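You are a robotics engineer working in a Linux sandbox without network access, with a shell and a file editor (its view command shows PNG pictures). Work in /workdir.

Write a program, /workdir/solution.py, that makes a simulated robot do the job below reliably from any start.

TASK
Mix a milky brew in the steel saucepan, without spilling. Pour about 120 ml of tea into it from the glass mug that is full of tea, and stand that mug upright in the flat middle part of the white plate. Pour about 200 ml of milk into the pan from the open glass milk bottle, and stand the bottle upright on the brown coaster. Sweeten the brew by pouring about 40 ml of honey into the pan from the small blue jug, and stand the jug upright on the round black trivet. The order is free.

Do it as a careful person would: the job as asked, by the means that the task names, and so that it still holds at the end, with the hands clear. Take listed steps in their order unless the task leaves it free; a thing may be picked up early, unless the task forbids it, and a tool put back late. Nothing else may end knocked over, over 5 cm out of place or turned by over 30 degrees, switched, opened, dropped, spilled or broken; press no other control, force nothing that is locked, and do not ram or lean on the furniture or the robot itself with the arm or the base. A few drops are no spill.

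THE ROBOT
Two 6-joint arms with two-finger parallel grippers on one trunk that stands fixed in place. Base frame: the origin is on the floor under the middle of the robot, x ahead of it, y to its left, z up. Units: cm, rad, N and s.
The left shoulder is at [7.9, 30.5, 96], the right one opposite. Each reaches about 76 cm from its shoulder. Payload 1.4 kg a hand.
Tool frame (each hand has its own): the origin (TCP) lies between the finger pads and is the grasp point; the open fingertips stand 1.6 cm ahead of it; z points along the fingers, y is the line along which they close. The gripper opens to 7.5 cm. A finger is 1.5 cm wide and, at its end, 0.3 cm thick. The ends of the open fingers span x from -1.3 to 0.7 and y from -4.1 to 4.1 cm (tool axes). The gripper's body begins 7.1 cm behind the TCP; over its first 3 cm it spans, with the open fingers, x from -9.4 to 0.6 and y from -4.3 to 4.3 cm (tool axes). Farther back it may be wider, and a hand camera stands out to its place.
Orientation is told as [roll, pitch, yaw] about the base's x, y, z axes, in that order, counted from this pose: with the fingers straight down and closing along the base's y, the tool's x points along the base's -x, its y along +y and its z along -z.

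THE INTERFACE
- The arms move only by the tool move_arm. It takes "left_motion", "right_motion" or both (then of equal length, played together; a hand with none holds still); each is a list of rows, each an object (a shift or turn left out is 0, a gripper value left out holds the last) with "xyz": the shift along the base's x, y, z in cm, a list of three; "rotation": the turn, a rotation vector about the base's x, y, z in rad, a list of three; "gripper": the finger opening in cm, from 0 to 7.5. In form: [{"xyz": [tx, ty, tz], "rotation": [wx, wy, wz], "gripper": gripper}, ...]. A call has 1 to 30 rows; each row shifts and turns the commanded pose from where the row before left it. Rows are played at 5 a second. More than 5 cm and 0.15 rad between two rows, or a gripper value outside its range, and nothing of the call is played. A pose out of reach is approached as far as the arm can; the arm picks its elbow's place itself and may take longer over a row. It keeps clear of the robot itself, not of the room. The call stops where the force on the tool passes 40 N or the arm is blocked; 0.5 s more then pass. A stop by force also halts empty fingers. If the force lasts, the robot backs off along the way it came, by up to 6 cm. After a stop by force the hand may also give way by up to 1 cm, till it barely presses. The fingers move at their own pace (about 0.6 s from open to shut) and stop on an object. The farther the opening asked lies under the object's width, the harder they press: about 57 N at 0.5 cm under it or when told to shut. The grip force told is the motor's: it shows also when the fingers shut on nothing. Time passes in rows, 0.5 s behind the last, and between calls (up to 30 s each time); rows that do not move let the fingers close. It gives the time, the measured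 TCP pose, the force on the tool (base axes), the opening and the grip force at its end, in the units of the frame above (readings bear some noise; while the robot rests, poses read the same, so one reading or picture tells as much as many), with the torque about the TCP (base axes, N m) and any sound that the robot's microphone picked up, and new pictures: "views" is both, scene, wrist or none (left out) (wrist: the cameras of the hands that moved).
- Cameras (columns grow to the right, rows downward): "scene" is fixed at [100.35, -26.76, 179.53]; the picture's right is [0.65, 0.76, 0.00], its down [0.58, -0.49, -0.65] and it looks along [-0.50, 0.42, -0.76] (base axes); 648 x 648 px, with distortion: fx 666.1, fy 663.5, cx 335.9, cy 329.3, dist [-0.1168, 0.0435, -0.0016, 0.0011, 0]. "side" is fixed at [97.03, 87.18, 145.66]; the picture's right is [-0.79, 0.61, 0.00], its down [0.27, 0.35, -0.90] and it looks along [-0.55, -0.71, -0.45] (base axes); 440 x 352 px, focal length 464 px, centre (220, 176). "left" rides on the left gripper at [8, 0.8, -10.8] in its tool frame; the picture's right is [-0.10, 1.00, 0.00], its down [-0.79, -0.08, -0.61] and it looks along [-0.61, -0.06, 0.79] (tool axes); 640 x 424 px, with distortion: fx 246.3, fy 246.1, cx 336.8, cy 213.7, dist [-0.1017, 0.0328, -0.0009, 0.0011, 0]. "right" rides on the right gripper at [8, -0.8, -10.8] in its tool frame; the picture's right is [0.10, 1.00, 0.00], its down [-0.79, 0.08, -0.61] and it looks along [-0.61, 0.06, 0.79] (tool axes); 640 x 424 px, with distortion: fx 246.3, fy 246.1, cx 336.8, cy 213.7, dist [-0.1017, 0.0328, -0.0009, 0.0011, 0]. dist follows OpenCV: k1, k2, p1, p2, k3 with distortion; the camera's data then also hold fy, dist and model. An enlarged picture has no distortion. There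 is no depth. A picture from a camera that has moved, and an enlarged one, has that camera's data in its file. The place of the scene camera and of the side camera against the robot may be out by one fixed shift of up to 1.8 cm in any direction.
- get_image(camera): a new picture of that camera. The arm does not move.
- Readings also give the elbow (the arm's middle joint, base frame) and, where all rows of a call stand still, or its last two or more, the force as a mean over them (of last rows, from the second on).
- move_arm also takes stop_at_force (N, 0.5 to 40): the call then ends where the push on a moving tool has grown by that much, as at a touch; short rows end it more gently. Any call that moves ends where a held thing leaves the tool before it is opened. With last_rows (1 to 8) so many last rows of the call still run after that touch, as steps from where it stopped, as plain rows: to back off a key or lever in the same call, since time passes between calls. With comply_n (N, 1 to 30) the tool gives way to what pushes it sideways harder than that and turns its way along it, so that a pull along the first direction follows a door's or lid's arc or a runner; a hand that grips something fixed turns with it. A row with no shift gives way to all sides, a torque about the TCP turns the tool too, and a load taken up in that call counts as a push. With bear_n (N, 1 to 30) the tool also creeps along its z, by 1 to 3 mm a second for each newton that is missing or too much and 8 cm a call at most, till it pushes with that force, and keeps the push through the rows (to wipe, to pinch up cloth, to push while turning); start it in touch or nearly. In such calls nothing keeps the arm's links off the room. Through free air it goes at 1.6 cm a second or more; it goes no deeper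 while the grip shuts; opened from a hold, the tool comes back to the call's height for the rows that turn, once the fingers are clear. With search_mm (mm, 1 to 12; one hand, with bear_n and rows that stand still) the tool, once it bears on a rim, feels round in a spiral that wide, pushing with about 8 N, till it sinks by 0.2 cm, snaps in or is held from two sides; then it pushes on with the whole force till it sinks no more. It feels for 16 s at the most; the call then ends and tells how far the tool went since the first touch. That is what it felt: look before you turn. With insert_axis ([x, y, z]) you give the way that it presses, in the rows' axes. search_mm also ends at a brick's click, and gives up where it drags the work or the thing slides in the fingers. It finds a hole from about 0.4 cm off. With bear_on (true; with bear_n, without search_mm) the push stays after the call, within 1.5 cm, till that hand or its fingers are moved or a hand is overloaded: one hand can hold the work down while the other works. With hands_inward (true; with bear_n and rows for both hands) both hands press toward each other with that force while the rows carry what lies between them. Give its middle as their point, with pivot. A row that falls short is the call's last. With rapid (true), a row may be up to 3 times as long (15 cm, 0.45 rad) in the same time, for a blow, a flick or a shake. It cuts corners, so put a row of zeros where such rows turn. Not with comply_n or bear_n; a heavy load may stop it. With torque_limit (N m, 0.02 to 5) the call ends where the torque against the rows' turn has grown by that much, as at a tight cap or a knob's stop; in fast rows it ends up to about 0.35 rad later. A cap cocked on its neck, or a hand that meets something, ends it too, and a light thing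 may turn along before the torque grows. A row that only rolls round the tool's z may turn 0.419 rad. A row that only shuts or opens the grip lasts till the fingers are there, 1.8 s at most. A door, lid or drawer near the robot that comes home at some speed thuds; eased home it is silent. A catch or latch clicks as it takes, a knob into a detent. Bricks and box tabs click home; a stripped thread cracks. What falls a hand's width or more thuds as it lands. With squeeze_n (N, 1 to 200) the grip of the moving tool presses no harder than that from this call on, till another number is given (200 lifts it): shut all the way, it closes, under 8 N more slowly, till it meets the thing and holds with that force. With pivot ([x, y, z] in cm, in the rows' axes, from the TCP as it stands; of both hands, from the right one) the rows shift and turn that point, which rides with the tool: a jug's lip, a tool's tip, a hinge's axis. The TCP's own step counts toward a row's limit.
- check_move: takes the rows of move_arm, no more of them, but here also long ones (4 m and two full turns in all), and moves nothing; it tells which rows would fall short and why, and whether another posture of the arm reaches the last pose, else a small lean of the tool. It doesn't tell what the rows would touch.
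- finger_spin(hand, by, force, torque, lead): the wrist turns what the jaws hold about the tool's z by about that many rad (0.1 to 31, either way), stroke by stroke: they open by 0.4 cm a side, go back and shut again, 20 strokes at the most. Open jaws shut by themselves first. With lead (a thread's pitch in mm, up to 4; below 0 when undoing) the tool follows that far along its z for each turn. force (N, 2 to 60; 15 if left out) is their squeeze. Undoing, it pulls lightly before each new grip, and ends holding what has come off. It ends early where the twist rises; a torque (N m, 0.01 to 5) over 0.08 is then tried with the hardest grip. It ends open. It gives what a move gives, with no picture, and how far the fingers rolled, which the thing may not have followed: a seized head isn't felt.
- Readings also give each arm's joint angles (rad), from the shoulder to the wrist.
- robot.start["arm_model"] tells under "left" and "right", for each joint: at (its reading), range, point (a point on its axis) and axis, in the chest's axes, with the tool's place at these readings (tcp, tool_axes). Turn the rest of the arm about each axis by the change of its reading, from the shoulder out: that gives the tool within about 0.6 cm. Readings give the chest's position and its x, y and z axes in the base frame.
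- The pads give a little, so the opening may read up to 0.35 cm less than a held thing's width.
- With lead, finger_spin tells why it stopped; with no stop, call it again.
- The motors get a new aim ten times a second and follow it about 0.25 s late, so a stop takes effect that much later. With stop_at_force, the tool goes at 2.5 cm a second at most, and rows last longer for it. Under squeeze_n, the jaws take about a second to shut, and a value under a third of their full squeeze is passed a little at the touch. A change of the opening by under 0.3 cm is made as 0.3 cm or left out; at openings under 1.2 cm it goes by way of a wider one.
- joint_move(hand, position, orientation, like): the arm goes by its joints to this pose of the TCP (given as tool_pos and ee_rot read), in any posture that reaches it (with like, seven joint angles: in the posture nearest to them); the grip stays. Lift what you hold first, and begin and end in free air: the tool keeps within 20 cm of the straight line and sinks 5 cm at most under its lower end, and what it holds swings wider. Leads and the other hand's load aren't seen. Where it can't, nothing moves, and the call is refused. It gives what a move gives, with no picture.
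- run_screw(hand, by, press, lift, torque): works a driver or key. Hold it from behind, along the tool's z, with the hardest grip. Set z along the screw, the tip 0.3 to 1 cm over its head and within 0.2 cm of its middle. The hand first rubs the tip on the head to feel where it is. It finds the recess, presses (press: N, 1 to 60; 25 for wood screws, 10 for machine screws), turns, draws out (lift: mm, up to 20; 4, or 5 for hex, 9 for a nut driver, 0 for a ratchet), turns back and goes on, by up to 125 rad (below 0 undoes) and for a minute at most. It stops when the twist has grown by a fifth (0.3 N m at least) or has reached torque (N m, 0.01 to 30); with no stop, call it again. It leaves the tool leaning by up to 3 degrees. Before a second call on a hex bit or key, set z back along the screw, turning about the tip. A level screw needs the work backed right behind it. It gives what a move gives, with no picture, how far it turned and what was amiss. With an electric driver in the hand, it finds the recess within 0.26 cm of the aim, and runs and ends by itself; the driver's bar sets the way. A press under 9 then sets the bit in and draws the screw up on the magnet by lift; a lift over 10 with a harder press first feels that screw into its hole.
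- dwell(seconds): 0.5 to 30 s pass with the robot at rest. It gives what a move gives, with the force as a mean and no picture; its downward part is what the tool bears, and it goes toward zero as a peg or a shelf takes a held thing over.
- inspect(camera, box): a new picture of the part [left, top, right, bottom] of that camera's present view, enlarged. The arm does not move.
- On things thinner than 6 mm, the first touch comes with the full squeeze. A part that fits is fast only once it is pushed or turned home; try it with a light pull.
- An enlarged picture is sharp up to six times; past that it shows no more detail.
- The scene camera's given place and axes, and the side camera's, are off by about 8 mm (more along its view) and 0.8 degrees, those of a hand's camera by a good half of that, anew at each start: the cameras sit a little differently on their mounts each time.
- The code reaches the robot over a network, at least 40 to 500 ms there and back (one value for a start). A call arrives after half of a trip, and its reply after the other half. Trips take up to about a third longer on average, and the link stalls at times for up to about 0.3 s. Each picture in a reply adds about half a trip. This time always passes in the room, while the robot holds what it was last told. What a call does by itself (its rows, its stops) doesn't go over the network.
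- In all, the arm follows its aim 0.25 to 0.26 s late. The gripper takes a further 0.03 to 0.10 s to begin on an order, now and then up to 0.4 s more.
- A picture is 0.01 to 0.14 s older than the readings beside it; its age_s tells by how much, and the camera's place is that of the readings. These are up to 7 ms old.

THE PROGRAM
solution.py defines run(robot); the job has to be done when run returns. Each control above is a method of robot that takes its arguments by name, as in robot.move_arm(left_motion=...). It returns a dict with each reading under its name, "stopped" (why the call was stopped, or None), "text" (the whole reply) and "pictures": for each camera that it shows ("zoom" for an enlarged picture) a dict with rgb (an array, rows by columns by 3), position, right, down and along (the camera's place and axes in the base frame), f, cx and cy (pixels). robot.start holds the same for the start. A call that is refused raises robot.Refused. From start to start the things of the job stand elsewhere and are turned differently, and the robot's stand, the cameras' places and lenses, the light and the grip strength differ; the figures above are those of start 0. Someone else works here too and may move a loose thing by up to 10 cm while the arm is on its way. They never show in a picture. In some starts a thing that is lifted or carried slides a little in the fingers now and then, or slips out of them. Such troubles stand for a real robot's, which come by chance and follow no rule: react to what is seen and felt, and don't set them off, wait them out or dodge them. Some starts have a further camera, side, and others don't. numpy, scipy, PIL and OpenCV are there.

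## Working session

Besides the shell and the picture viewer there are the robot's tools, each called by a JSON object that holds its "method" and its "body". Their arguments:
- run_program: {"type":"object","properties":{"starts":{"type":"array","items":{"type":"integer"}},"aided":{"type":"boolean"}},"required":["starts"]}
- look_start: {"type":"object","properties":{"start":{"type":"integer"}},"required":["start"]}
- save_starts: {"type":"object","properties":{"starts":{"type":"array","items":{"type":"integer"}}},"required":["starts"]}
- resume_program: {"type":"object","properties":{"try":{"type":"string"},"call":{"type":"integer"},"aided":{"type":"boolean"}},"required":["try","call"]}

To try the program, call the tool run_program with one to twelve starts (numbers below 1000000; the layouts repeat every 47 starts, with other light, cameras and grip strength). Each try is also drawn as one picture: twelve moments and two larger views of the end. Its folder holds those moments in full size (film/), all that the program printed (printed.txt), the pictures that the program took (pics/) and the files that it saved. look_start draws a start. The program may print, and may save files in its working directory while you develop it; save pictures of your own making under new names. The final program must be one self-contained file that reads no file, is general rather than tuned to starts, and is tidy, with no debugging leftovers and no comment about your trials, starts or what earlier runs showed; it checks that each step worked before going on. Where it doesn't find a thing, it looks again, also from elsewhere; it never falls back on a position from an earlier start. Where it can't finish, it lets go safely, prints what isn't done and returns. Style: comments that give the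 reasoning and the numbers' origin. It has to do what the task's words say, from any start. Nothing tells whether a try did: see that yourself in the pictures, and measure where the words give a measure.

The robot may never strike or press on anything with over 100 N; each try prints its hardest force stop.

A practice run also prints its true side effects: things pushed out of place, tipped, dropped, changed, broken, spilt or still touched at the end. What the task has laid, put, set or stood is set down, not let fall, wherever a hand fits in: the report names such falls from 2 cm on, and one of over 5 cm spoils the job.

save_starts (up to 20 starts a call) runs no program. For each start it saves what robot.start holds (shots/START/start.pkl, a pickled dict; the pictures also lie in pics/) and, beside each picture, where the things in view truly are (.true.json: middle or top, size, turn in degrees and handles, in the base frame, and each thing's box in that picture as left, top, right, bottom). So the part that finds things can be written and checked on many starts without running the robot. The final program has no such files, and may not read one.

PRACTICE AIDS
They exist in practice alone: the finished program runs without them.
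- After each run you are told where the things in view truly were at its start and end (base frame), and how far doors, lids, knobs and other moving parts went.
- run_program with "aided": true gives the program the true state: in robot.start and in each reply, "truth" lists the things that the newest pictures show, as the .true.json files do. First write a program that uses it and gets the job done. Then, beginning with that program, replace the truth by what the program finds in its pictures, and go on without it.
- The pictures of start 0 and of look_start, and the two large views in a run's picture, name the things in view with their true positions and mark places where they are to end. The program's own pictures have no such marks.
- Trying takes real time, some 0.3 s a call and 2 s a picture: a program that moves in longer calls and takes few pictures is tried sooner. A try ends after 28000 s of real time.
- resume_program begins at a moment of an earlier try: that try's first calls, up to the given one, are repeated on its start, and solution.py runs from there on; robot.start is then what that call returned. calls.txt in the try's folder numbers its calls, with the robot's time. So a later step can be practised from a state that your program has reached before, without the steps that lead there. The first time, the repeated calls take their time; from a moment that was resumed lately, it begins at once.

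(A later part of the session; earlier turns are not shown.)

```bash
cd /workdir; sed -n 1,330p src/g_cook.py
```

```text
# ---------------------------------------------------------------- the job

CLOSE_SURE = 0.4  # SURE for a hand's camera at close range, where glass shows few edges
ATTEMPTS = 24     # errands in all; six do when nothing goes wrong
LOOKOUTS = (-8 * DEG, -24 * DEG, 10 * DEG)  # swings of the arm, one after the other if a thing isn't found


class Cook:
    def __init__(self, robot):
        self.arms = {hand: Arm(robot, hand) for hand in SIDE}
        self.eyes = Eyes(robot, self.arms)
        self.things = self.eyes.things
        self.first_places = {}
        self.full, self.left = {}, {}  # what each vessel held before its pour, and holds now, ml
        self.poured = set()
        self.failures = []  # grasps that went wrong
        self.errand = None
        self.origin = self.stand = None  # where its vessel was taken, and where it is taken or put now
        self.setbacks = 0                # since it was taken

    # ------------------------------------------------------------ getting about

    def fold(self, arm):
        """Takes the arm from its first pose to behind the worktop's edge. The fingers may stand
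        close to the things, so they first go straight back at their own height."""
        out = hanging(arm.hand, SIDE[arm.hand] * azimuth_of(arm.pose.p - shoulder(arm.hand))).p
        arm.go(chain(Pose(np.r_[out[:2], arm.pose.p[2]], arm.pose.R), Pose(out, arm.pose.R)))
        arm.go(sweep(arm.hand, arm.aim, hanging(arm.hand, PARKED)))

    def travel(self, arm, end, watch=True):
        """Goes to that pose, and checks after each leg that no one has moved anything."""
        if self.is_parked(arm):
            arm.go(sweep(arm.hand, arm.aim, lookout(arm.hand)))
        mover = arm.mover()
        legs, safe = mover.route(arm.aim, end, self.things)
        print("travel", mover.dev, len(legs))  # DEV
        if watch and not safe:
            raise Trouble(f"the {arm.hand} arm finds no clear way")
        for leg in legs:
            arm.go(leg, 2.4 if arm.vessel is None else 1.6)
            moved = watch and self.eyes.refresh()
            if moved:
                raise Trouble(f"not where it was: {', '.join(moved)}")

    @staticmethod
    def is_parked(arm):
        return np.linalg.norm(arm.aim.p - hanging(arm.hand, PARKED).p) < 8

    def park(self, arm):
        if not self.is_parked(arm):
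            self.travel(arm, lookout(arm.hand), watch=False)
            arm.go(sweep(arm.hand, arm.aim, hanging(arm.hand, PARKED)))

    def survey(self):
        """Completes the map, and brings it and all cameras into line with the arms' readings."""
        eyes = self.eyes
        for swing in LOOKOUTS:
            eyes.search_missing("scene")
            for arm in self.arms.values():
                arm.go(sweep(arm.hand, arm.aim, lookout(arm.hand, swing)))
            shifts = [shift for shift in map(eyes.calibrate_hand, self.arms.values()) if shift is not None]
            if shifts:
                eyes.shift_map(-np.mean(shifts, 0) * [1, 1, 0])
            eyes.calibrate_side()
            for camera in eyes.fixed + list(SIDE):
                eyes.search_missing(camera)
            for name in self.things:
                if not SHAPES[name].flat and name not in eyes.settled:
                    eyes.face(name, ["scene", *SIDE])
            for arm in self.arms.values():
                self.park(arm)
            if len(self.things) == len(SHAPES):
                break
        self.first_places = {**self.things, **self.first_places}

    # ------------------------------------------------------------ taking

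    def aim_at(self, arm, name):
        """Finds the vessel from where the hand will come at it. It stands upright where the map has
        it, so what the hand's camera sees otherwise is the error of the arm's reading."""
        shape, pose = SHAPES[name], self.things[name]
        view = self.eyes.close(arm.hand, name, pose, 2.5)
        found, sure = locate(view, shape, pose, 2.5, 0.03 if name == "mug" else 0.05)
        if shape.labels:
            found, sure = follow(view, shape, faced(view, shape, found), grid(*[span(0.9, 0.1)] * 3), [0.3] * 3 + [0.02, 0.02, 0.05])
        keep("aim", view, name, found, sure=sure)  # DEV
        print("aim", found.p - pose.p, found.R[:2, 2] / DEG, wrap(azimuth_of(found.R[:, 0]) - azimuth_of(pose.R[:, 0])) / DEG, round(sure, 2))  # DEV
        if sure < CLOSE_SURE:
            raise Trouble(f"the {arm.hand} hand doesn't see the {name} before it")
        twist = turn(np.cross(found.R[:, 2], UP))
        arm.mend(twist, pose.p - arm.pose.p - twist @ (found.p - arm.pose.p))
        if name != "mug":  # whose clear handle shows better from above
            self.things[name] = upright(pose.p, azimuth_of(found.R[:, 0]))
            if shape.spout and np.linalg.norm(turn_vector(self.things[name].R @ pose.R.T)) > 8 * DEG:
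                raise Trouble(f"the {name} is turned otherwise than it seemed")

    def home_in(self, arm, name):
        """The same from nearer by, for the shift alone."""
        shape, pose = SHAPES[name], self.things[name]
        view = self.eyes.close(arm.hand, name, pose, 0.8)
        found, sure = follow(view, shape, pose, grid(*[span(0.6, 0.1)] * 3), [0.3] * 3 + [0.01, 0.01, 0.05])
        keep("home", view, name, found, sure=sure)  # DEV
        print("home", found.p - pose.p, found.R[:2, 2] / DEG, round(sure, 2))  # DEV
        if sure < CLOSE_SURE:
            raise Trouble(f"the {arm.hand} hand has lost sight of the {name}")
        arm.mend(np.eye(3), middle_of(shape, pose) - middle_of(shape, found))

    def take(self, grasp):
        arm, name, shape = self.arms[grasp.hand], grasp.vessel, SHAPES[grasp.vessel]
        self.eyes.settled.discard(name)
        stand = best_stand(grasp, self.things[name], self.things, [JOBS[name].mat])
        self.stand, self.origin, self.setbacks = stand, stand.pose, 0
        goal = grasp.mover().tool_for(stand.pose)
        away = slides(goal, stand.way).at(0).p - goal.p
        self.travel(arm, goal.shifted(away))
        arm.settle(0.4)
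        self.aim_at(arm, name)
        for share in (0.8, 0.4, 0.0):
            arm.go(goal.shifted(share * away), 1.0, keep_trim=True)
            arm.settle()
            self.home_in(arm, name)
        arm.go(goal, 1.0, keep_trim=True)
        arm.settle()
        self.shut_on(arm, grasp)
        arm.weight = JOBS[name].weight(self.left.get(name))
        arm.go(arm.aim, 0.8)
        arm.go(slides(arm.aim, stand.lift).at(slice(None, None, -1)), 0.8)
        self.see_hold(arm)

    def shut_on(self, arm, grasp):
        """Shuts the fingers. Their opening tells whether they hold the vessel where they should."""
        name, shape = grasp.vessel, SHAPES[grasp.vessel]
        arm.grip(0)
        print("shut", name, arm.opening)  # DEV
        if name == "jug" and grasp.grip.pours and 6.17 < arm.opening < 7:
            # The fingertips are on the belly, where the jug would swing between them.
            arm.grip(OPEN)
            arm.go(arm.aim.shifted(0.45 * UP), 0.5, keep_trim=True)
            arm.settle(0.1)
            arm.grip(0)
            print("shut again", name, arm.opening)  # DEV
        if abs(arm.opening - grasp.grip.width) > 0.7:
            raise Trouble(f"the fingers shut to {arm.opening} cm on the {name}")
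        hold = arm.pose.inverse() @ self.things.pop(name)
        axis = hold.p + grasp.grip.height * hold.R[:, 2]
        arm.vessel, arm.hold = name, hold.shifted(-axis * [0, 1, 0])  # the pads have centred it
        arm.centre = arm.hold.carry(shape.centre[None])[0]
        self.hold0 = arm.hold  # DEV
        self.see_hold(arm)

    def see_hold(self, arm):
        """Takes note of how the vessel has slid in the fingers. Gives the picture."""
        name, shape, view = arm.vessel, SHAPES[arm.vessel], self.eyes.wide(arm.hand, arm.vessel)
        load, hold = arm.load(), self.hold0
        if shape.glass:
            arm.hold = arm.hold.shifted(-slid_down(view, shape, load) * arm.hold.R[:, 2])
            print("hold", name, round((hold.p - arm.hold.p) @ hold.R[:, 2], 2), np.round(slid_down.dev, 2), arm.opening)  # DEV
        else:
            arm.hold = swung(view, shape, arm.pose, arm.hold)
            print("hold", name, arm.hold.p - hold.p, turn_vector(arm.hold.R @ hold.R.T) / DEG, np.round(swung.dev, 2), arm.opening)  # DEV
        arm.centre = arm.hold.carry(shape.centre[None])[0]
        keep("hold", view, name, arm.load(), w=arm.opening, tool=tuple(arm.pose), t=arm.time)  # DEV
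        return view

    def sight_load(self, arm):
        """Mends the arm's reading by where a fixed camera sees the held vessel among the things."""
        shape, load = SHAPES[arm.vessel], arm.load()
        for camera in self.eyes.fixed:
            if shown(self.eyes.expected(camera, arm.vessel), shape, load) > 0.4:
                view = self.eyes.close(camera, arm.vessel, load, 3)
                found, sure = locate(view, shape, load, 2.0, 0.04)
                shift = at_height(view, middle_of(shape, found), middle_of(shape, load)[2]) - middle_of(shape, load)
                keep("load " + camera, view, arm.vessel, found, sure=sure, load=tuple(load))  # DEV
                print("load", camera, shift, found.R[:2, 2] / DEG, load.R[:2, 2] / DEG, round(sure, 2))  # DEV
                if sure > SURE - 0.15:
                    aim = arm.aim
                    arm.mend(np.eye(3), shift)
                    arm.go(aim, 0.8)
                    return

    # ------------------------------------------------------------ pouring

    def pour(self, arm):
        name = arm.vessel
        self.see_hold(arm)
        pour = plan_pour(self.errand.grasp._replace(hold=arm.hold), self.things)
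        print("pour", name, round(pour.worth, 2))  # DEV
        if pour.worth < -1:
            raise Trouble(f"held like this, the {name} can't be tilted over the pan")
        self.travel(arm, arm.mover().tool_for(pour.vessel_at(pour.tilts[0])))
        arm.settle(0.4)
        self.see_hold(arm)
        self.sight_load(arm)
        (self.pour_by_level if SHAPES[name].glass else self.pour_honey)(arm, pour)
        self.poured.add(name)

    def lean(self, arm, pour, start, end):
        """Tilts the vessel at leisure, within the range in which nothing runs out."""
        arm.go(arm.mover().tool_for(pour.vessel_at(np.linspace(start, end, 9))), 1.8)
        arm.settle(0.3)

    def tip(self, arm, pour, tilts, volume):
        """Tilts the vessel to each of `tilts`, one a row, while it empties down to `volume`."""
        path = arm.mover().tool_for(pour.vessel_at(np.asarray(tilts)))
        weights = np.linspace(arm.weight, JOBS[arm.vessel].weight(volume), len(tilts))
        arm.aim, arm.weight = path.at(-1), weights[-1]
        arm.step_through(arm.commands_for(path, weights))

    def gauge(self, arm, expected, doubt):
        """What the upright vessel holds, ml, given what it should hold and how doubtful that is."""
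        arm.wait(1.0)
        view = self.see_hold(arm)
        volume = liquid_volume(view, SHAPES[arm.vessel], arm.load(), expected, doubt)
        keep("gauge", view, arm.vessel, arm.load(), expected=expected, doubt=doubt, volume=volume)  # DEV
        print("gauge", arm.vessel, round(expected), volume and round(volume), np.round(liquid_volume.dev, 2))  # DEV
        return volume

    def pour_by_level(self, arm, pour):
        """Pours in portions. The vessel's shape tells the tilt that leaves a given amount in it, but
        the hand's true tilt is some degrees off, and a degree is 7 ml of tea or 16 ml of milk. So a
        little over half is poured first, and the level after it tells how far off the tilt is."""
        name, shape, job = arm.vessel, SHAPES[arm.vessel], JOBS[arm.vessel]
        tilts = np.arange(110, 30, -0.5) * DEG
        stays = shape.retained(tilts)
        ready, rate, bias = {"mug": (42, 1.5, 0.0), "bottle": (72, 0.8, 5.0)}[name] * np.array(DEG)
        held = self.left.get(name, job.usual)
        self.left[name] = self.gauge(arm, held, 0.2 * job.usual) or held
        goal = self.full.setdefault(name, self.left[name]) - job.millilitres
        for _ in range(3):
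            held = self.left[name]
            if held - goal < 0.08 * job.millilitres:
                break
            expected = max(goal + 0.03 * (held - goal), held - 0.55 * job.millilitres if held - goal > 0.8 * job.millilitres else 0)
            top = min(np.interp(expected, stays, tilts) + bias, (job.steepest + 6) * DEG)
            self.lean(arm, pour, pour.tilts[0], ready)
            self.see_hold(arm)  # DEV
            self.left[name] = expected
            # A brisk tilt makes a stream that leaves the lip instead of running down the wall.
            self.tip(arm, pour, np.r_[np.linspace(ready, top - 10 * rate, 4)[1:], top - rate * np.arange(10)[::-1], top, top], expected)
            print("top", name, round(top / DEG, 1), "read", round(np.arccos(arm.load().R[2, 2]) / DEG, 1))  # DEV
            self.tip(arm, pour, top - np.array([4, 11, 18, 25, 30, 33]) * DEG, expected)
            self.lean(arm, pour, top - 33 * DEG, pour.tilts[0])
            self.left[name] = self.gauge(arm, expected, 0.3 * job.millilitres) or expected
            arm.weight = job.weight(self.left[name])
            bias = top - np.interp(self.left[name], stays, tilts) + 2 * DEG * (held - self.left[name] < 5)
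        say(name, round(self.full[name]), "->", round(self.full[name] - self.left[name]), "bias", round(bias / DEG, 1), end="; ")  # DEV

    def pour_honey(self, arm, pour):
        """The jug hides its level, so it is tilted until honey shows in its spout. The first 3 degrees
        beyond that bring the honey to the lip, and each further one pours 2.5 ml."""
        name, job = arm.vessel, JOBS[arm.vessel]
        if name not in self.full:
            self.lean(arm, pour, pour.tilts[0], 55 * DEG)
            areas, tilts = [0.0], [55 * DEG]
            while areas[-1] < 0.3 and tilts[-1] < 78 * DEG:
                tilts.append(tilts[-1] + 2 * DEG)
                self.tip(arm, pour, [tilts[-1]] * 3, job.usual)
                areas.append(amber_area(self.see_hold(arm), arm.load()))
                print("amber", round(tilts[-1] / DEG), round(np.arccos(arm.load().R[2, 2]) / DEG, 1), round(areas[-1], 2))  # DEV
            onset = np.interp(0.3, areas[-2:], tilts[-2:])
            self.full[name], self.honey_top = job.usual, onset + (3 + job.millilitres / 2.5) * DEG
            start = tilts[-1]
        else:
            start = 55 * DEG
            self.lean(arm, pour, pour.tilts[0], start)
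        top, self.left[name] = self.honey_top, job.usual - job.millilitres
        self.tip(arm, pour, np.linspace(start, top, 10)[1:], job.usual - job.millilitres / 2)
        for _ in range(2):
            arm.wait(1.5)
            self.see_hold(arm)
            self.tip(arm, pour, [top] * 3, self.left[name])
        print("top jug", round(top / DEG, 1), "read", round(np.arccos(arm.load().R[2, 2]) / DEG, 1))  # DEV
        say("jug top", round(top / DEG, 1), end="; ")  # DEV
        self.tip(arm, pour, top - np.arange(1, 7) * 4 * DEG, self.left[name])
        arm.wait(2.0)  # the last thread of honey breaks off
        self.lean(arm, pour, top - 24 * DEG, pour.tilts[0])

    # ------------------------------------------------------------ putting down

    def put(self, arm):
        name, job, rest_at = arm.vessel, JOBS[arm.vessel], self.errand.rest_at
        self.see_hold(arm)
        grasp = self.errand.grasp._replace(hold=arm.hold)
        self.stand = stand = plan_on_mat(grasp, self.things) if rest_at is None else best_stand(grasp, rest_at, self.things)
        print("put", name, stand.pose.p, round(stand.worth, 2))  # DEV
        self.travel(arm, slides(grasp.mover().tool_for(stand.pose), stand.lift).at(0))
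        arm.settle(0.4)
        self.see_hold(arm)
        self.sight_load(arm)
        goal = arm.mover().tool_for(stand.pose)
        arm.go(chain(slides(goal, stand.lift).at(slice(1, -1)), goal.shifted(0.8 * UP)), 0.8)
        arm.settle(0.25)
        # The hand stops making up for the weight as it sinks, so whatever is below takes it over.
        path, weights = line(arm.aim, goal.shifted(-0.7 * UP), 10), np.linspace(1.3, 0, 10).clip(0, 1) * arm.weight
        arm.aim, arm.weight = path.at(-1), 0.0
        arm.step_through(arm.commands_for(path, weights))
        load = arm.load()
        print("down", load.p - stand.pose.p, load.R[:2, 2] / DEG, round(arm.borne(), 1))  # DEV
        # A vessel that has slid down in the fingers touches early, and one that has slid up late.
        if not -1.5 < load.p[2] - stand.pose.p[2] < 2.0 + 0.5 * self.setbacks:
            arm.weight = job.weight(self.left.get(name))
            raise Trouble(f"the {name} came down {load.p[2] - stand.pose.p[2]:.1f} cm off the height of its place")
        arm.go(arm.pose, 0.5)
        self.things[name] = upright(np.r_[load.p[:2], stand.pose.p[2]], azimuth_of(load.R[:, 0]))
        arm.vessel = None
        self.withdraw(arm)
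        self.eyes.confirm(name)
        if self.on_mat(name):
            self.eyes.settled.add(name)

    def withdraw(self, arm):
        """Opens the hand, draws it off the way that was planned for this grip, and parks the arm."""
        arm.weight = 0.0
        arm.grip(OPEN)
        arm.go(slides(arm.aim, self.stand.way).at(slice(None, None, -1)), 1.0)
        self.park(arm)

    # ------------------------------------------------------------ the course of the job

    def on_mat(self, name):
        job = JOBS[name]
        return (name in self.things and job.mat in self.things
                and np.hypot(*(self.things[name].p - self.things[job.mat].p)[:2]) < job.leeway + 2.0)

    def unfinished(self):
        return [name for name in JOBS if name not in self.poured or not self.on_mat(name)]

    def preference(self, grasp):
```

```bash
cd /workdir; sed -n 330,430p src/g_cook.py; cat dev/spy.py dev/p11.py; cat dev/build.sh dev/ed.py
```

```text
    def preference(self, grasp):
        """What counts for a grasp besides room: that it hasn't failed, and shows the liquid's level."""
        failed = sum(other.hand == grasp.hand and np.allclose(other.hold.R, grasp.hold.R) for other in self.failures)
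        bare = np.mean(~SHAPES[grasp.vessel].labelled(azimuth_of(grasp.eye()) + span(55 * DEG, 5 * DEG), 5.0, 0.3))
        return -0.3 * failed - (0.0 if grasp.vessel in self.poured else 4 * max(0.2 - bare, 0))

    def choose(self):
        """The next errand: in the order of JOBS, unless a vessel is hemmed in and another isn't."""
        # The strip of worktop that the jug first stands in is bare, and so are the vessels' first places.
        spots = [pose.p * [1, 1, 0] + COUNTER * UP for name, pose in self.first_places.items() if name in JOBS]
        errands = []
        for name in self.unfinished():
            if {name, "pan", JOBS[name].mat} <= set(self.things):
                strip = self.first_places.get("jug", self.things[name]).p + grid([0], span(24, 6), [0])
                errands.append(plan_errand(name, self.things, name not in self.poured, np.vstack([strip, *spots]), self.preference))
                e = errands[-1]  # DEV
                print("errand", name, round(e.worth, 2), e.grasp.hand, e.grasp.grip.height, e.pours, e.rest_at and e.rest_at.p)  # DEV
                if errands[-1].tightest() > -0.3:
                    break
        return max((errand for errand in errands if errand.tightest() > -0.9), key=Errand.tightest, default=None)

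    def holder(self):
        return next((arm for arm in self.arms.values() if arm.vessel), None)

    def recover(self):
        """After trouble, a vessel that is still held is brought upright, and after the third setback
        it is to go back to where it came from. Empty hands go back, and the map is made anew."""
        arm = self.holder()
        if arm and arm.opening > EMPTY:
            self.setbacks += 1
            if self.setbacks > 2:
                self.errand = self.errand._replace(pours=False, rest_at=self.origin)
            load = arm.load()
            level = Rotation.align_vectors([UP], [load.R[:, 2]])[0].as_matrix()
            # The hand rises as it turns, so that the foot swings down no lower than the vessel was.
            lowest = load.carry(SHAPES[arm.vessel].balls[:, :3])[:, 2].min()
            end = Pose(arm.pose.p, level @ arm.pose.R)
            if load.R[2, 2] < np.cos((JOBS[arm.vessel].dry - 3) * DEG):
                arm.go(line(arm.aim, end.shifted((max(lowest - (end @ arm.hold).p[2], 0) + 1.5) * UP)), 1.2)
            for camera in self.eyes.fixed:
                self.eyes.search_missing(camera)
            return
        if arm:  # it has slipped out, and is looked for below where it was
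            load, name, arm.vessel = arm.load(), arm.vessel, None
            self.things[name] = upright(np.r_[load.p[:2], self.eyes.height_at(name, load.p)], azimuth_of(load.R[:, 0]))
        if self.errand:
            arm, place = self.arms[self.errand.grasp.hand], self.things.get(self.errand.grasp.vessel)
            if place is not None and np.hypot(*(place.p - arm.pose.p)[:2]) < 6:
                self.failures.append(self.errand.grasp)
                self.withdraw(arm)
        for arm in self.arms.values():
            if len(self.things) < len(SHAPES) and not self.is_parked(arm):
                arm.go(arm.aim.shifted(max(lookout(arm.hand).p[2] - arm.aim.p[2], 0) * UP))  # above whatever is lost
            self.park(arm)
        self.eyes.refresh()
        self.survey()

    def run_errand(self):
        """Carries on with the vessel in hand, or takes the next. Tells whether there was one."""
        arm = self.holder()
        if arm is None:
            if self.eyes.refresh() and len(self.things) < len(SHAPES):
                self.survey()
            self.errand = self.choose()
            if self.errand is None:
                return False
            arm = self.arms[self.errand.grasp.hand]
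            self.take(self.errand.grasp)
        if self.errand.pours and arm.vessel not in self.poured:
            self.pour(arm)
        self.put(arm)
        return True

    def begin(self):
        for arm in self.arms.values():
            self.fold(arm)
        self.survey()

    def work(self):
        prepare = self.begin
        for attempt in range(2 * ATTEMPTS):
            if attempt >= ATTEMPTS and self.holder() is None and prepare is None:
                break  # the further attempts only serve to put down what is held
            try:
                if prepare:
                    prepare()
                prepare = None
                if not self.run_errand():
                    break
            except Trouble as trouble:
                say("Trouble:", trouble)  # DEV
                prepare = self.recover
        for name in self.unfinished():
            say("Not done:", name)  # DEV


def run(robot):
    Cook(robot).work()


# ---- development wrapper
import pickle, sys, traceback, time
WAIT={}
np.set_printoptions(precision=2, suppress=True, linewidth=220)
exec('''NAMES={'glass mug':'mug','steel saucepan':'pan','glass milk bottle':'bottle','milk jug':'jug','white plate':'plate','coaster':'coaster','trivet':'trivet'}''')
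def truth_map(truth):
    T={}
    for t in truth or []:
        n=NAMES.get(t['name'])
        if not n or n in T: continue
        c=np.array(t.get('centre',t.get('top')),float);y=np.radians(t['yaw'])
        c=c-heading(y)*{'mug':1.2,'pan':9.2,'jug':1.85}.get(n,0);c[2]=t['foot_top_z'][0] if 'foot_top_z' in t else 90
        T[n]=upright(c,y)
    return T
LOG=[];OUT=[sys.stdout];VIEWS=[]
TR=[0]
def say(*a,**k):
    print(*[str(x)[:90] for x in a],file=OUT[0],**k);print(*a)
    TR[0]+=a[0]=='Trouble:'
    if TR[0]>=4 and a[0]=='Trouble:': raise RuntimeError('dev stop')
def jpg(rgb): return cv2.imencode('.jpg',rgb,[cv2.IMWRITE_JPEG_QUALITY,96,cv2.IMWRITE_JPEG_SAMPLING_FACTOR,cv2.IMWRITE_JPEG_SAMPLING_FACTOR_444])[1]
def keep(tag,view,name=None,pose=None,**more):
    "log a view with a fitted pose"
    if not hasattr(view,'_jpg'): view._jpg=jpg(view.rgb)
    VIEWS.append(dict(tag=tag,call=len(LOG),jpg=view._jpg,cam=tuple(view.camera),focal=view.focal,centre=view.centre,dist=view.dist,white=view.white,
        screens=view.screens.astype(np.float32),name=name,pose=None if pose is None else tuple(pose),**more))
    return len(VIEWS)-1
class Spy:
    def __init__(s,robot): s._r=robot;s.start=robot.start;s.Refused=robot.Refused;s.truth=truth_map(robot.start.get('truth'));s.raw=robot.start.get('truth')
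    def __getattr__(s,k):
        f=getattr(s._r,k)
        def g(**kw):
            if len(LOG)>760: raise RuntimeError('dev cap')
            t0=time.time();r=f(**kw);WAIT[k]=WAIT.get(k,0)+time.time()-t0;s.last=r;LOG.append((k,kw,{a:b for a,b in r.items() if a!='pictures'}))
            if r.get('truth'): s.truth.update(truth_map(r['truth']));s.raw=r['truth']
            if k=='move_arm':
                h='left' if 'left_motion' in kw else 'right'
                print(f"   #{len(LOG)} t={r['time_s']} {h} n={len(kw[h+'_motion'])}",np.array(r[h+'_tool_pos']),'F',np.array(r[h+'_contact_force']),'w',r[h+'_grip_width'],r[h+'_grasp_force'],r['stopped'] or '',
                      *[f'{a}: {b}' for a,b in r.items() if not a.startswith(('left_','right_','chest')) and a not in('pictures','text','time_s','stopped','truth') and 'allow a turn' not in a])
            return r
        return g
_run=globals().get('run')
def run(robot):
    OUT[0]=sys.stdout;sys.stdout=open('out.txt','w')
    try: (globals().get('main') or _run)(Spy(robot))
    except Exception: traceback.print_exc(file=sys.stdout);print(traceback.format_exc(limit=-2)[-400:],file=OUT[0])
    print('wait',{k:round(v) for k,v in WAIT.items()},'cpu',round(time.process_time()))
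    pickle.dump((LOG,VIEWS),open('log.pkl','wb'));sys.stdout.close();sys.stdout=OUT[0]
def main(robot):
    C=Cook(robot)
    _s=C.survey
    def survey():
        _s()
        if robot.truth and not hasattr(C,'told'):
            C.told=1
            for n,p in C.things.items(): print('map',n,p.p-robot.truth[n].p,round(wrap(azimuth_of(p.R[:,0])-azimuth_of(robot.truth[n].R[:,0]))/DEG))
    C.survey=survey
    C.work()
    say('t',round(max(a.time for a in C.arms.values())),'calls',len(LOG))
#!/bin/bash
cd /workdir/src; cat [a-g]_*.py > ../dev/sol.py; cat ../dev/sol.py "${@/#/../dev/}" > ../solution.py
def edit(path,*pairs):
    path='/workdir/src/'+path if '/' not in path else path
    s=open(path).read()
    for p in pairs:
        if len(p)==2:
            assert s.count(p[0])==1,(path,p[0],s.count(p[0]));s=s.replace(*p)
        else:
            a=s.index(p[0]);b=s.index(p[1],a) if p[1] else len(s);s=s[:a]+p[2]+s[b:]
    open(path,'w').write(s)
```

```bash
cd /workdir; cat src/c_shapes.py; cat src/d_x.py
```

```text
# ---------------------------------------------------------------- the things' shapes

def circle(z, radius, count):
    return heading((np.arange(count) + 0.5) * 2 * np.pi / count) * radius + z * UP


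def in_mm(length):
    return np.clip(10 * length + 0.5, 0, 399).astype(int)


class Shape:
    """A body of revolution about z, with its origin under its foot and its handle or front toward x.

    wall:   (z, radius) up the outside.
    rings:  edges that run round it, as (z, radius, roundness, part). The edge is the outline of a
            torus with that minor radius: its outer one, or its inner one if the value is negative.
            `part` tells whether "all" of it shows or only the "near" or "far" half.
    handle: (radius, z) along the handle's middle; `girth` is its half thickness and half width.
    spout:  how far the rim is drawn out opposite the handle, and over what angle.
    labels: (azimuth, half the angle it spans, bottom, top) of each paper label, and of the white field in one.
    landmark: the heights between which a glass vessel looks the same however full it is.
    inside: (z, radius) up the cavity.
    patch:  (z, radius) of circles that lie in its plainly coloured part.
    colour: that part's usual colour and how much it varies, as View.colour tells it.
    """

    def __init__(self, wall, rings, patch, colour, glass=False, flat=False,
                 handle=None, girth=None, spout=None, labels=(), landmark=None, inside=None):
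        self.wall, self.rings, self.glass, self.flat = spline(wall, 40), rings, glass, flat
        self.patch, self.colour = np.vstack([circle(z, r, 7) for z, r in patch]), np.array(colour)
        self.handle = None if handle is None else spline(handle, 20)
        self.girth, self.spout, self.labels, self.landmark = girth, spout, labels, landmark
        self.inside = None if inside is None else spline(inside, 60)
        self.height = max([self.wall[-1, 0]] + [z + abs(round_) for z, _, round_, _ in rings])
        self.width = self.wall[:, 1].max()
        self.centre = 0.36 * self.height * UP  # of gravity, about half full
        self.balls = self._surface_balls()
        self._to_body, self._to_handle = self._distance_tables()

    def radius(self, z):
        return np.interp(z, *self.wall.T)

    def _distance_tables(self):
        """Signed distance to the body, and distance to the handle's middle, over (radius, z) in mm."""
        r, z = np.mgrid[:400, :400] / 10
        solid, off_handle = (r <= self.radius(z)) & (z <= self.height), np.ones(r.shape, bool)
        if self.handle is not None:
            off_handle[tuple((10 * spline(self.handle, 200)).round().astype(int).T)] = False
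        return (distance_transform_edt(~solid) - distance_transform_edt(solid)) / 10, distance_transform_edt(off_handle) / 10

    def handle_gap(self, points):
        """Distance of points (in the shape's frame) from the handle."""
        if self.handle is None:
            return np.full(points.shape[:-1], np.inf)
        (thick, wide), (x, y, z) = self.girth, np.moveaxis(points, -1, 0)
        aside = np.maximum(np.abs(y) - (wide - thick), 0)
        return np.sqrt(self._to_handle[in_mm(x), in_mm(z)] ** 2 + np.minimum(x, 0) ** 2 + aside ** 2) - thick

    def body_gap(self, points):
        return self._to_body[in_mm(np.hypot(points[..., 0], points[..., 1])), in_mm(points[..., 2])]

    def _surface_balls(self):
        """Points of the surface, about 2 cm apart, in the form of hand_balls."""
        heights = np.linspace(0, self.height, int(self.height / 2) + 2)
        points = np.vstack([circle(z, self.radius(z), int(3 * self.radius(z))) for z in heights])
        balls = np.c_[points, np.zeros(len(points))]
        if self.handle is not None:
            balls = np.vstack([balls, [(r, 0, z, self.girth[1]) for r, z in self.handle[1::2]]])
        return balls

    def outline(self, eye, body=True, details=True):
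        """Points and tangents of the edges seen from `eye`, all in the shape's frame.
        The details are the edges that tell how it is turned."""
        parts = []
        if body:
            parts += ([] if self.flat else self._sides(eye)) + [self._ring(eye, *ring) for ring in self.rings]
        if details:
            parts += [self._label(eye, *label) for label in self.labels]
        if details and self.handle is not None:
            middle = np.insert(self.handle, 1, 0, axis=1)
            along = unit(np.gradient(middle, axis=0))
            across = unit(np.cross(along, middle - eye))
            half = np.hypot(self.girth[0] * np.hypot(across[:, 0], across[:, 2]), self.girth[1] * across[:, 1])
            parts += [(middle + side * half[:, None] * across, along) for side in (-1, 1)]
        points, tangents = (np.vstack(column) for column in zip(*parts))
        seen = np.ones(len(points), bool)
        if not self.flat:
            rays = points[:, None] + unit(eye - points)[:, None] * np.arange(0.5, 20, 0.5)[:, None]
            hidden = ((self.body_gap(rays) < -0.25) & (rays[..., 2] > 0)).any(1)
            from_above = (points[:, 2] > self.height - 0.6) & (eye[2] > self.height)
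            seen = ~hidden | from_above | (self.glass & (points[:, 2] > self.height - 2.5))
        self.last_groups = np.concatenate([np.full(len(a), i) for i, (a, b) in enumerate(parts)])[seen]  # DEV
        return points[seen], unit(tangents[seen])

    def _sides(self, eye):
        """The two lines along which sight grazes the wall."""
        # As many points as keep them about as far apart in the picture as those of the rings.
        length = np.ptp(self.wall[:, 0]) * np.hypot(*eye[:2]) / np.linalg.norm(eye - self.height / 2 * UP)
        z = np.linspace(*self.wall[[0, -1], 0], int(9 * length / self.width) + 2)
        r, slope = self.radius(z), (self.radius(z + 0.1) - self.radius(z - 0.1)) / 0.2
        cosine = (r + slope * (eye[2] - z)) / np.hypot(*eye[:2])
        z, r, slope, cosine = (column[np.abs(cosine) < 0.97] for column in (z, r, slope, cosine))
        parts = []
        for side in (-1, 1):
            out = heading(azimuth_of(eye) + side * np.arccos(cosine))
            points = out * r[:, None] + z[:, None] * UP
            plain = (z < self.height - 2.3) | (out[:, 0] > -0.6) | (self.spout is None)
            parts.append((points[plain], np.cross(out - slope[:, None] * UP, points - eye)[plain]))
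        return parts

    def _ring(self, eye, z, r, roundness, part):
        points = circle(z, r, int(56 * r / self.width))
        if self.spout and z > self.height / 2:
            points[:, :2] *= 1 + self.spout_bulge(azimuth_of(points))[:, None] / r
        along = np.roll(points, -1, 0) - np.roll(points, 1, 0)
        across = unit(np.cross(along, eye - points)) * np.sign(eye[2] - z)
        near = points[:, :2] @ eye[:2] > r * r
        shown = {"all": near | True, "near": near, "far": ~near}[part]
        return (points + roundness * across)[shown], along[shown]

    def _label(self, eye, middle, half, bottom, top):
        angles = middle + np.linspace(-half, half, 17)
        edge = np.vstack([grid(angles, [bottom, top], [0]), grid(angles[[0, -1]], np.linspace(bottom, top, 7), [1])])
        out = heading(edge[:, 0])
        points = out * self.radius(edge[:, 1:2]) + edge[:, 1:2] * UP
        near = (out * unit(eye - points)).sum(1) > 0.2
        return points[near], np.where(edge[:, 2:], UP, np.cross(UP, out))[near]

    def labelled(self, azimuths, heights, margin):
        """Whether those places of the wall lie under a label, or within `margin` cm of one."""
        covered = np.zeros(np.broadcast_shapes(np.shape(azimuths), np.shape(heights)), bool)
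        for middle, half, _, top in self.labels:
            covered |= (np.abs(wrap(azimuths - middle)) < half + margin / self.width) & (heights < top + margin)
        return covered

    def volume(self, level):
        """What the cavity holds up to that level, ml."""
        z, r = self.inside.T
        return np.interp(level, z, cumulative_trapezoid(np.pi * r ** 2, z, initial=0))

    def retained(self, tilts):
        """What stays in it at those tilts: in each slice, the part of the circle that lies below
        the highest point that the liquid has to pass on its way out."""
        (z, r), tilts = self.inside.T, np.asarray(tilts)[..., None]
        floor = z * np.cos(tilts) - r * np.sin(tilts)
        weir = np.maximum.accumulate(floor[..., ::-1], -1)[..., ::-1]
        edge = np.clip((z * np.cos(tilts) - weir) / (r * np.sin(tilts)), -1, 1)
        return np.trapezoid(r ** 2 * (np.arccos(edge) - edge * np.sqrt(1 - edge ** 2)), z)

    def lip(self, azimuth):
        """The point of the rim that way."""
        z, r = self.inside[-1]
        return heading(azimuth) * (r + self.spout_bulge(azimuth)) + z * UP

    def spout_bulge(self, azimuth):
        out, angle = self.spout or (0, 1)
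        return out * np.exp(-(wrap(azimuth - np.pi) / angle) ** 2)


SHAPES = {
    "mug": Shape(
        wall=[(0.3, 3.2), (3, 3.18), (5, 3.22), (8, 3.42), (10, 3.68), (11.9, 4.0)],
        rings=[(11.95, 3.86, 0.14, "all"), (0.3, 2.9, 0.3, "near"), (0.6, 3.05, 0.0, "near")], glass=True, landmark=(-0.8, 1.4),
        patch=[(2, 1.8), (4, 1.8), (6, 1.8)], colour=[(-0.65, 0.07, -0.02), (0.25, 0.14, 0.05)],
        handle=[(3.9, 9.4), (5.4, 9.45), (6.0, 9.0), (5.8, 7.3), (4.95, 5.5), (3.5, 4.7)], girth=(0.4, 0.6),
        inside=[(0.6, 2.9), (3, 2.92), (5, 2.96), (8, 3.16), (10, 3.42), (12.1, 3.75)]),
    "bottle": Shape(
        wall=[(0.8, 3.6), (8, 3.6), (10.1, 3.38), (13.2, 2.62), (16.3, 1.88), (18.6, 1.85)],
        rings=[(18.6, 1.65, 0.2, "all"), (17.1, 1.9, 0.12, "near"), (0.7, 2.9, 0.7, "near")],
        labels=[(0.0, 75 * DEG, 1.1, 7.8), (np.pi, 63 * DEG, 1.4, 6.72), (np.pi, 55 * DEG, 1.55, 6.15)],
        glass=True, landmark=(5.6, 8.4),
        patch=[(9.0, 1.2), (9.7, 2.0)], colour=[(0.42, -0.15, 0.04), (0.2, 0.09, 0.04)],
        inside=[(0.6, 3.0), (1.2, 3.35), (8, 3.35), (10.1, 3.13), (13.2, 2.37), (16.3, 1.6), (18.8, 1.5)]),
    "jug": Shape(
        wall=[(0.4, 2.8), (1.5, 3.3), (3.4, 3.75), (5.5, 3.42), (7.75, 2.98), (9.7, 3.08)],
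        rings=[(9.8, 2.92, 0.17, "all"), (0.4, 2.35, 0.4, "near")], spout=(0.85, 0.42),
        patch=[(1.5, 2.2), (3, 2.8), (5, 2.2)], colour=[(-0.55, -0.62, -0.08), (0.45, 0.17, 0.06)],
        handle=[(3.3, 8.25), (4.6, 8.7), (6.2, 8.1), (7.08, 6.4), (6.5, 4.5), (5.2, 3.1), (4, 2.6)], girth=(0.43, 0.62),
        inside=[(0.5, 2.5), (1.5, 2.97), (3.4, 3.42), (5.5, 3.1), (7.75, 2.66), (10, 2.78)]),
    "pan": Shape(
        wall=[(1.0, 8.2), (2, 8.5), (4, 8.65), (8.2, 8.8)], rings=[(8.6, 9.33, 0.07, "all"), (8.3, 9.0, -0.3, "all")],
        patch=[(8, 4), (8, 7)], colour=[(-0.25, -0.16, 0.02), (0.5, 0.09, 0.04)],
        handle=[(9.3, 7.5), (13.3, 8.7), (16, 9.6), (20, 10.6), (27, 11.5)], girth=(0.85, 1.2)),
    "plate": Shape(
        wall=[(0, 6), (1.7, 10)], rings=[(1.75, 9.85, 0.15, "all")], flat=True,
        patch=[(1.2, 6), (1.5, 8.5)], colour=[(0.29, -0.08, -0.01), (0.14, 0.07, 0.04)]),
    "coaster": Shape(
        wall=[(0, 5), (0.6, 5)], rings=[(0.5, 4.9, 0.1, "far"), (0.1, 4.9, 0.1, "near")], flat=True,
        patch=[(0.6, 2.5), (0.6, 4)], colour=[(-0.06, 0.33, 0.07), (0.25, 0.09, 0.04)]),
    "trivet": Shape(
        wall=[(0, 8.5), (1.8, 8.5)], rings=[(1.4, 8.1, 0.4, "all")], flat=True,
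        patch=[(1.7, 5), (1.7, 6.5), (1.7, 7.7)], colour=[(-0.42, -0.12, -0.01), (0.22, 0.08, 0.04)]),
}


class Grip(NamedTuple):
    """A way to grip a vessel across its axis."""
    height: float
    short: float    # how far the grasp point stays short of the axis
    pitches: tuple  # of the fingers below the level, degrees
    handles: tuple  # angles from the fingers' direction round to the vessel's handle, degrees
    ways: tuple     # (back, up) from where the open hand may come, and to where it may leave
    pours: tuple = ()  # angles from the fingers' direction round to the lip; empty if it can't pour
    width: float = 6.5  # of what lies between the pads


class Job(NamedTuple):
    liquid: str
    millilitres: float
    mat: str
    seat: float      # height at which the vessel stands on its mat
    leeway: float    # how far from the mat's middle it may be put
    empty: float     # the vessel's own weight, N
    density: float   # N per ml
    usual: float     # about how much it holds at first, ml
    dry: float       # up to this tilt nothing runs out of it, degrees
    steepest: float  # the largest tilt that the pour may need, degrees
    throw: float     # how far the stream may have arced beyond the lip when it passes the pan's rim
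    grips: tuple

    def weight(self, volume=None):
        return self.empty + self.density * (self.usual if volume is None else volume)


# Mug and bottle pour to the side of the fingers: the wrist rolls, which costs no reach, and the
# weight bears on the pads instead of twisting between them.
SIDEWAYS = (90, -90, 72, -72, 58, -58)
JOBS = {
    # The jug's handle is in the way of such a grip. It is taken from above with its spout toward the
    # hand's camera, which then looks into it, and pours by raising the fingers. So steep a hand
    # doesn't reach far, so the jug is taken anew by a flat grip on its neck for the trivet.
    "jug": Job("honey", 40, "trivet", 1.8, 4.5, 2.2, 0.0139, 112, 50, 97, 0.5, (
        Grip(8.9, 0.6, (80, 74), (0, 12, -12), ((1.0, 5.5), (7.0, 2.0)), (180,), 6.1),
        Grip(8.5, 0.0, (70, 55), (0, 30, -30, 180, 150, -150), ((2.5, 6.0),)),
        Grip(8.4, 0.5, (10, 18, 26), (0, 25, -25, 180, 160, -160), ((9.0, 3.0), (7.0, 6.0), (3.0, 7.0))))),
    # The mug's rim is wider than the hand opens, so the hand passes under it, with the handle between
    # the fingers or away from them. It stops short of the axis, or the handle would meet the palm.
    "mug": Job("tea", 120, "plate", 0.8, 0.0, 2.2, 0.0098, 205, 39, 80, 2.5, (
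        Grip(6.0, 0.5, (26, 30), (180, 170, -170, 160, -160, 0, 20, -20, 40, -40), ((8.5, 2.0), (7.5, 0.5)), SIDEWAYS, 6.9),)),
    # The bottle is gripped on its shoulder, as its body is within 0.3 cm of the hand's opening.
    "bottle": Job("milk", 200, "coaster", 0.6, 0.0, 3.8, 0.0101, 355, 39, 94, 2.5, (
        Grip(10.8, 0.3, (22, 26, 30), tuple(range(-170, 181, 10)), ((9.0, 3.0), (7.5, 1.0)), SIDEWAYS),)),
}




# ---------------------------------------------------------------- gauging

def wall_points(view, shape, pose, angles, heights, inset):
    """Places of the wall, `inset` cm inside it, at `angles` from the side that faces the camera.
    Gives them in the base frame, and their azimuths in the vessel's own."""
    azimuths = azimuth_of((view.eye - pose.p) @ pose.R) + angles
    return pose.carry(heading(azimuths) * (shape.radius(heights) - inset)[..., None] + heights[..., None] * UP), azimuths


def slid_down(view, shape, pose):
    """How far below `pose` a held glass vessel has slid. Clear glass takes on whatever is behind
    it, so only the edges of its thick foot or of its labels' tops count, and no slide is likeliest."""
    points, tangents = shape.outline((view.eye - pose.p) @ pose.R)
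    marks = (points[:, 2] > shape.landmark[0]) & (points[:, 2] < shape.landmark[1]) & (np.abs(tangents[:, 2]) < 0.5)
    if not marks.any():
        return 0.0
    drops = np.arange(-0.9, 2.0, 0.03)
    scores = match(view, pose.carry(points[marks]), tangents[marks] @ pose.R.T, -drops[:, None] * pose.R[:, 2], 0.05)
    best = (scores - 0.08 * np.minimum(np.abs(drops) / 0.3, 1) - 0.03 * np.abs(drops)).argmax()
    slid_down.dev = scores[best], np.where(np.abs(drops - drops[best]) > 0.25, scores, -1).max()  # DEV
    return float(drops[best]) if scores[best] > 0.15 else 0.0


def swung(view, shape, tool, hold):
    """The hold of a vessel that may have swung about the line between the pads, and slid."""
    shifts, tried = grid(span(0.8, 0.1), [0], span(0.8, 0.1)) @ tool.R.T, []
    for angle in span(24 * DEG, 2 * DEG):
        guess = tool @ Pose(np.zeros(3), turn([0, 1, 0], angle)) @ hold
        points, tangents = seen_outline(view, shape, guess)
        seen = view.sees(points)
        if seen.any():
            scores = match(view, points[seen], tangents[seen], shifts, 0.08) - 0.04 * np.linalg.norm(shifts, axis=1)
            tried.append((scores.max() - 0.1 * abs(angle), guess.shifted(shifts[scores.argmax()])))
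    if not tried:
        return hold
    found, _ = fit(view, shape, max(tried, key=lambda pair: pair[0])[1], [0.2] * 3 + [0.03] * 3, 0.3)
    swung.dev = judge(view, shape, found), judge(view, shape, tool @ hold)  # DEV
    return tool.inverse() @ found if judge(view, shape, found) > max(judge(view, shape, tool @ hold), 0.75) else hold


def amber_area(view, pose):
    """How much (square cm) of the jug's spout shows honey: a band, under 1 cm high, that is
    redder than both the jug's dark inside above it and its blue wall below."""
    step = 0.05
    points = grid(np.arange(-4.9, -2.0, step), span(1.4, step), [SHAPES["jug"].height - 0.1])
    above, here, below = (view.colour(pose.carry(points + [x, 0, 0]), 0.75)[:, 1] for x in (0.8, 0, -0.8))
    return float(np.clip((here - np.maximum(above, below) - 0.25) / 0.2, 0, 1).sum() * step ** 2)


def liquid_volume(view, shape, pose, expected, doubt):
    """What an upright glass vessel holds, by the edge that its level draws on the near wall."""
    levels = np.arange(2.0, 11.5, 0.03)
    points, azimuths = wall_points(view, shape, pose, span(57 * DEG, 3 * DEG), levels[:, None], 0.25)
    bare = ~shape.labelled(azimuths, levels[:, None], 0.3) & view.frames(view.project(points))
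    step = view.colour(points - 0.12 * pose.R[:, 2]) - view.colour(points + 0.12 * pose.R[:, 2])
    if shape.labels:  # milk hides all behind it, so its level is the lowest edge of any kind
        strength = np.tanh(np.linalg.norm(step, axis=-1) / 0.1)
    else:  # tea takes the blue out of whatever is behind it, and leaves the red
        strength = 0.6 * np.tanh(step @ [-1, 1 / 2, 1 / 3] / 0.15) + 0.4 * np.tanh(step[..., 1] / 0.1)
    scores = (strength * bare).sum(1) / (bare.sum(1) + 3)
    if shape.labels:
        scores = scores - 0.5 * np.r_[np.zeros(10), np.maximum.accumulate(np.maximum(scores - 0.3, 0))[:-10]]
    volumes = shape.volume(levels)
    best = (scores - 0.1 * np.minimum(((volumes - expected) / doubt) ** 2, 3)).argmax()
    liquid_volume.dev = scores[best], np.where(np.abs(levels - levels[best]) > 0.4, scores, -1).max()  # DEV
    return float(volumes[best]) if scores[best] > 0.2 else None
```

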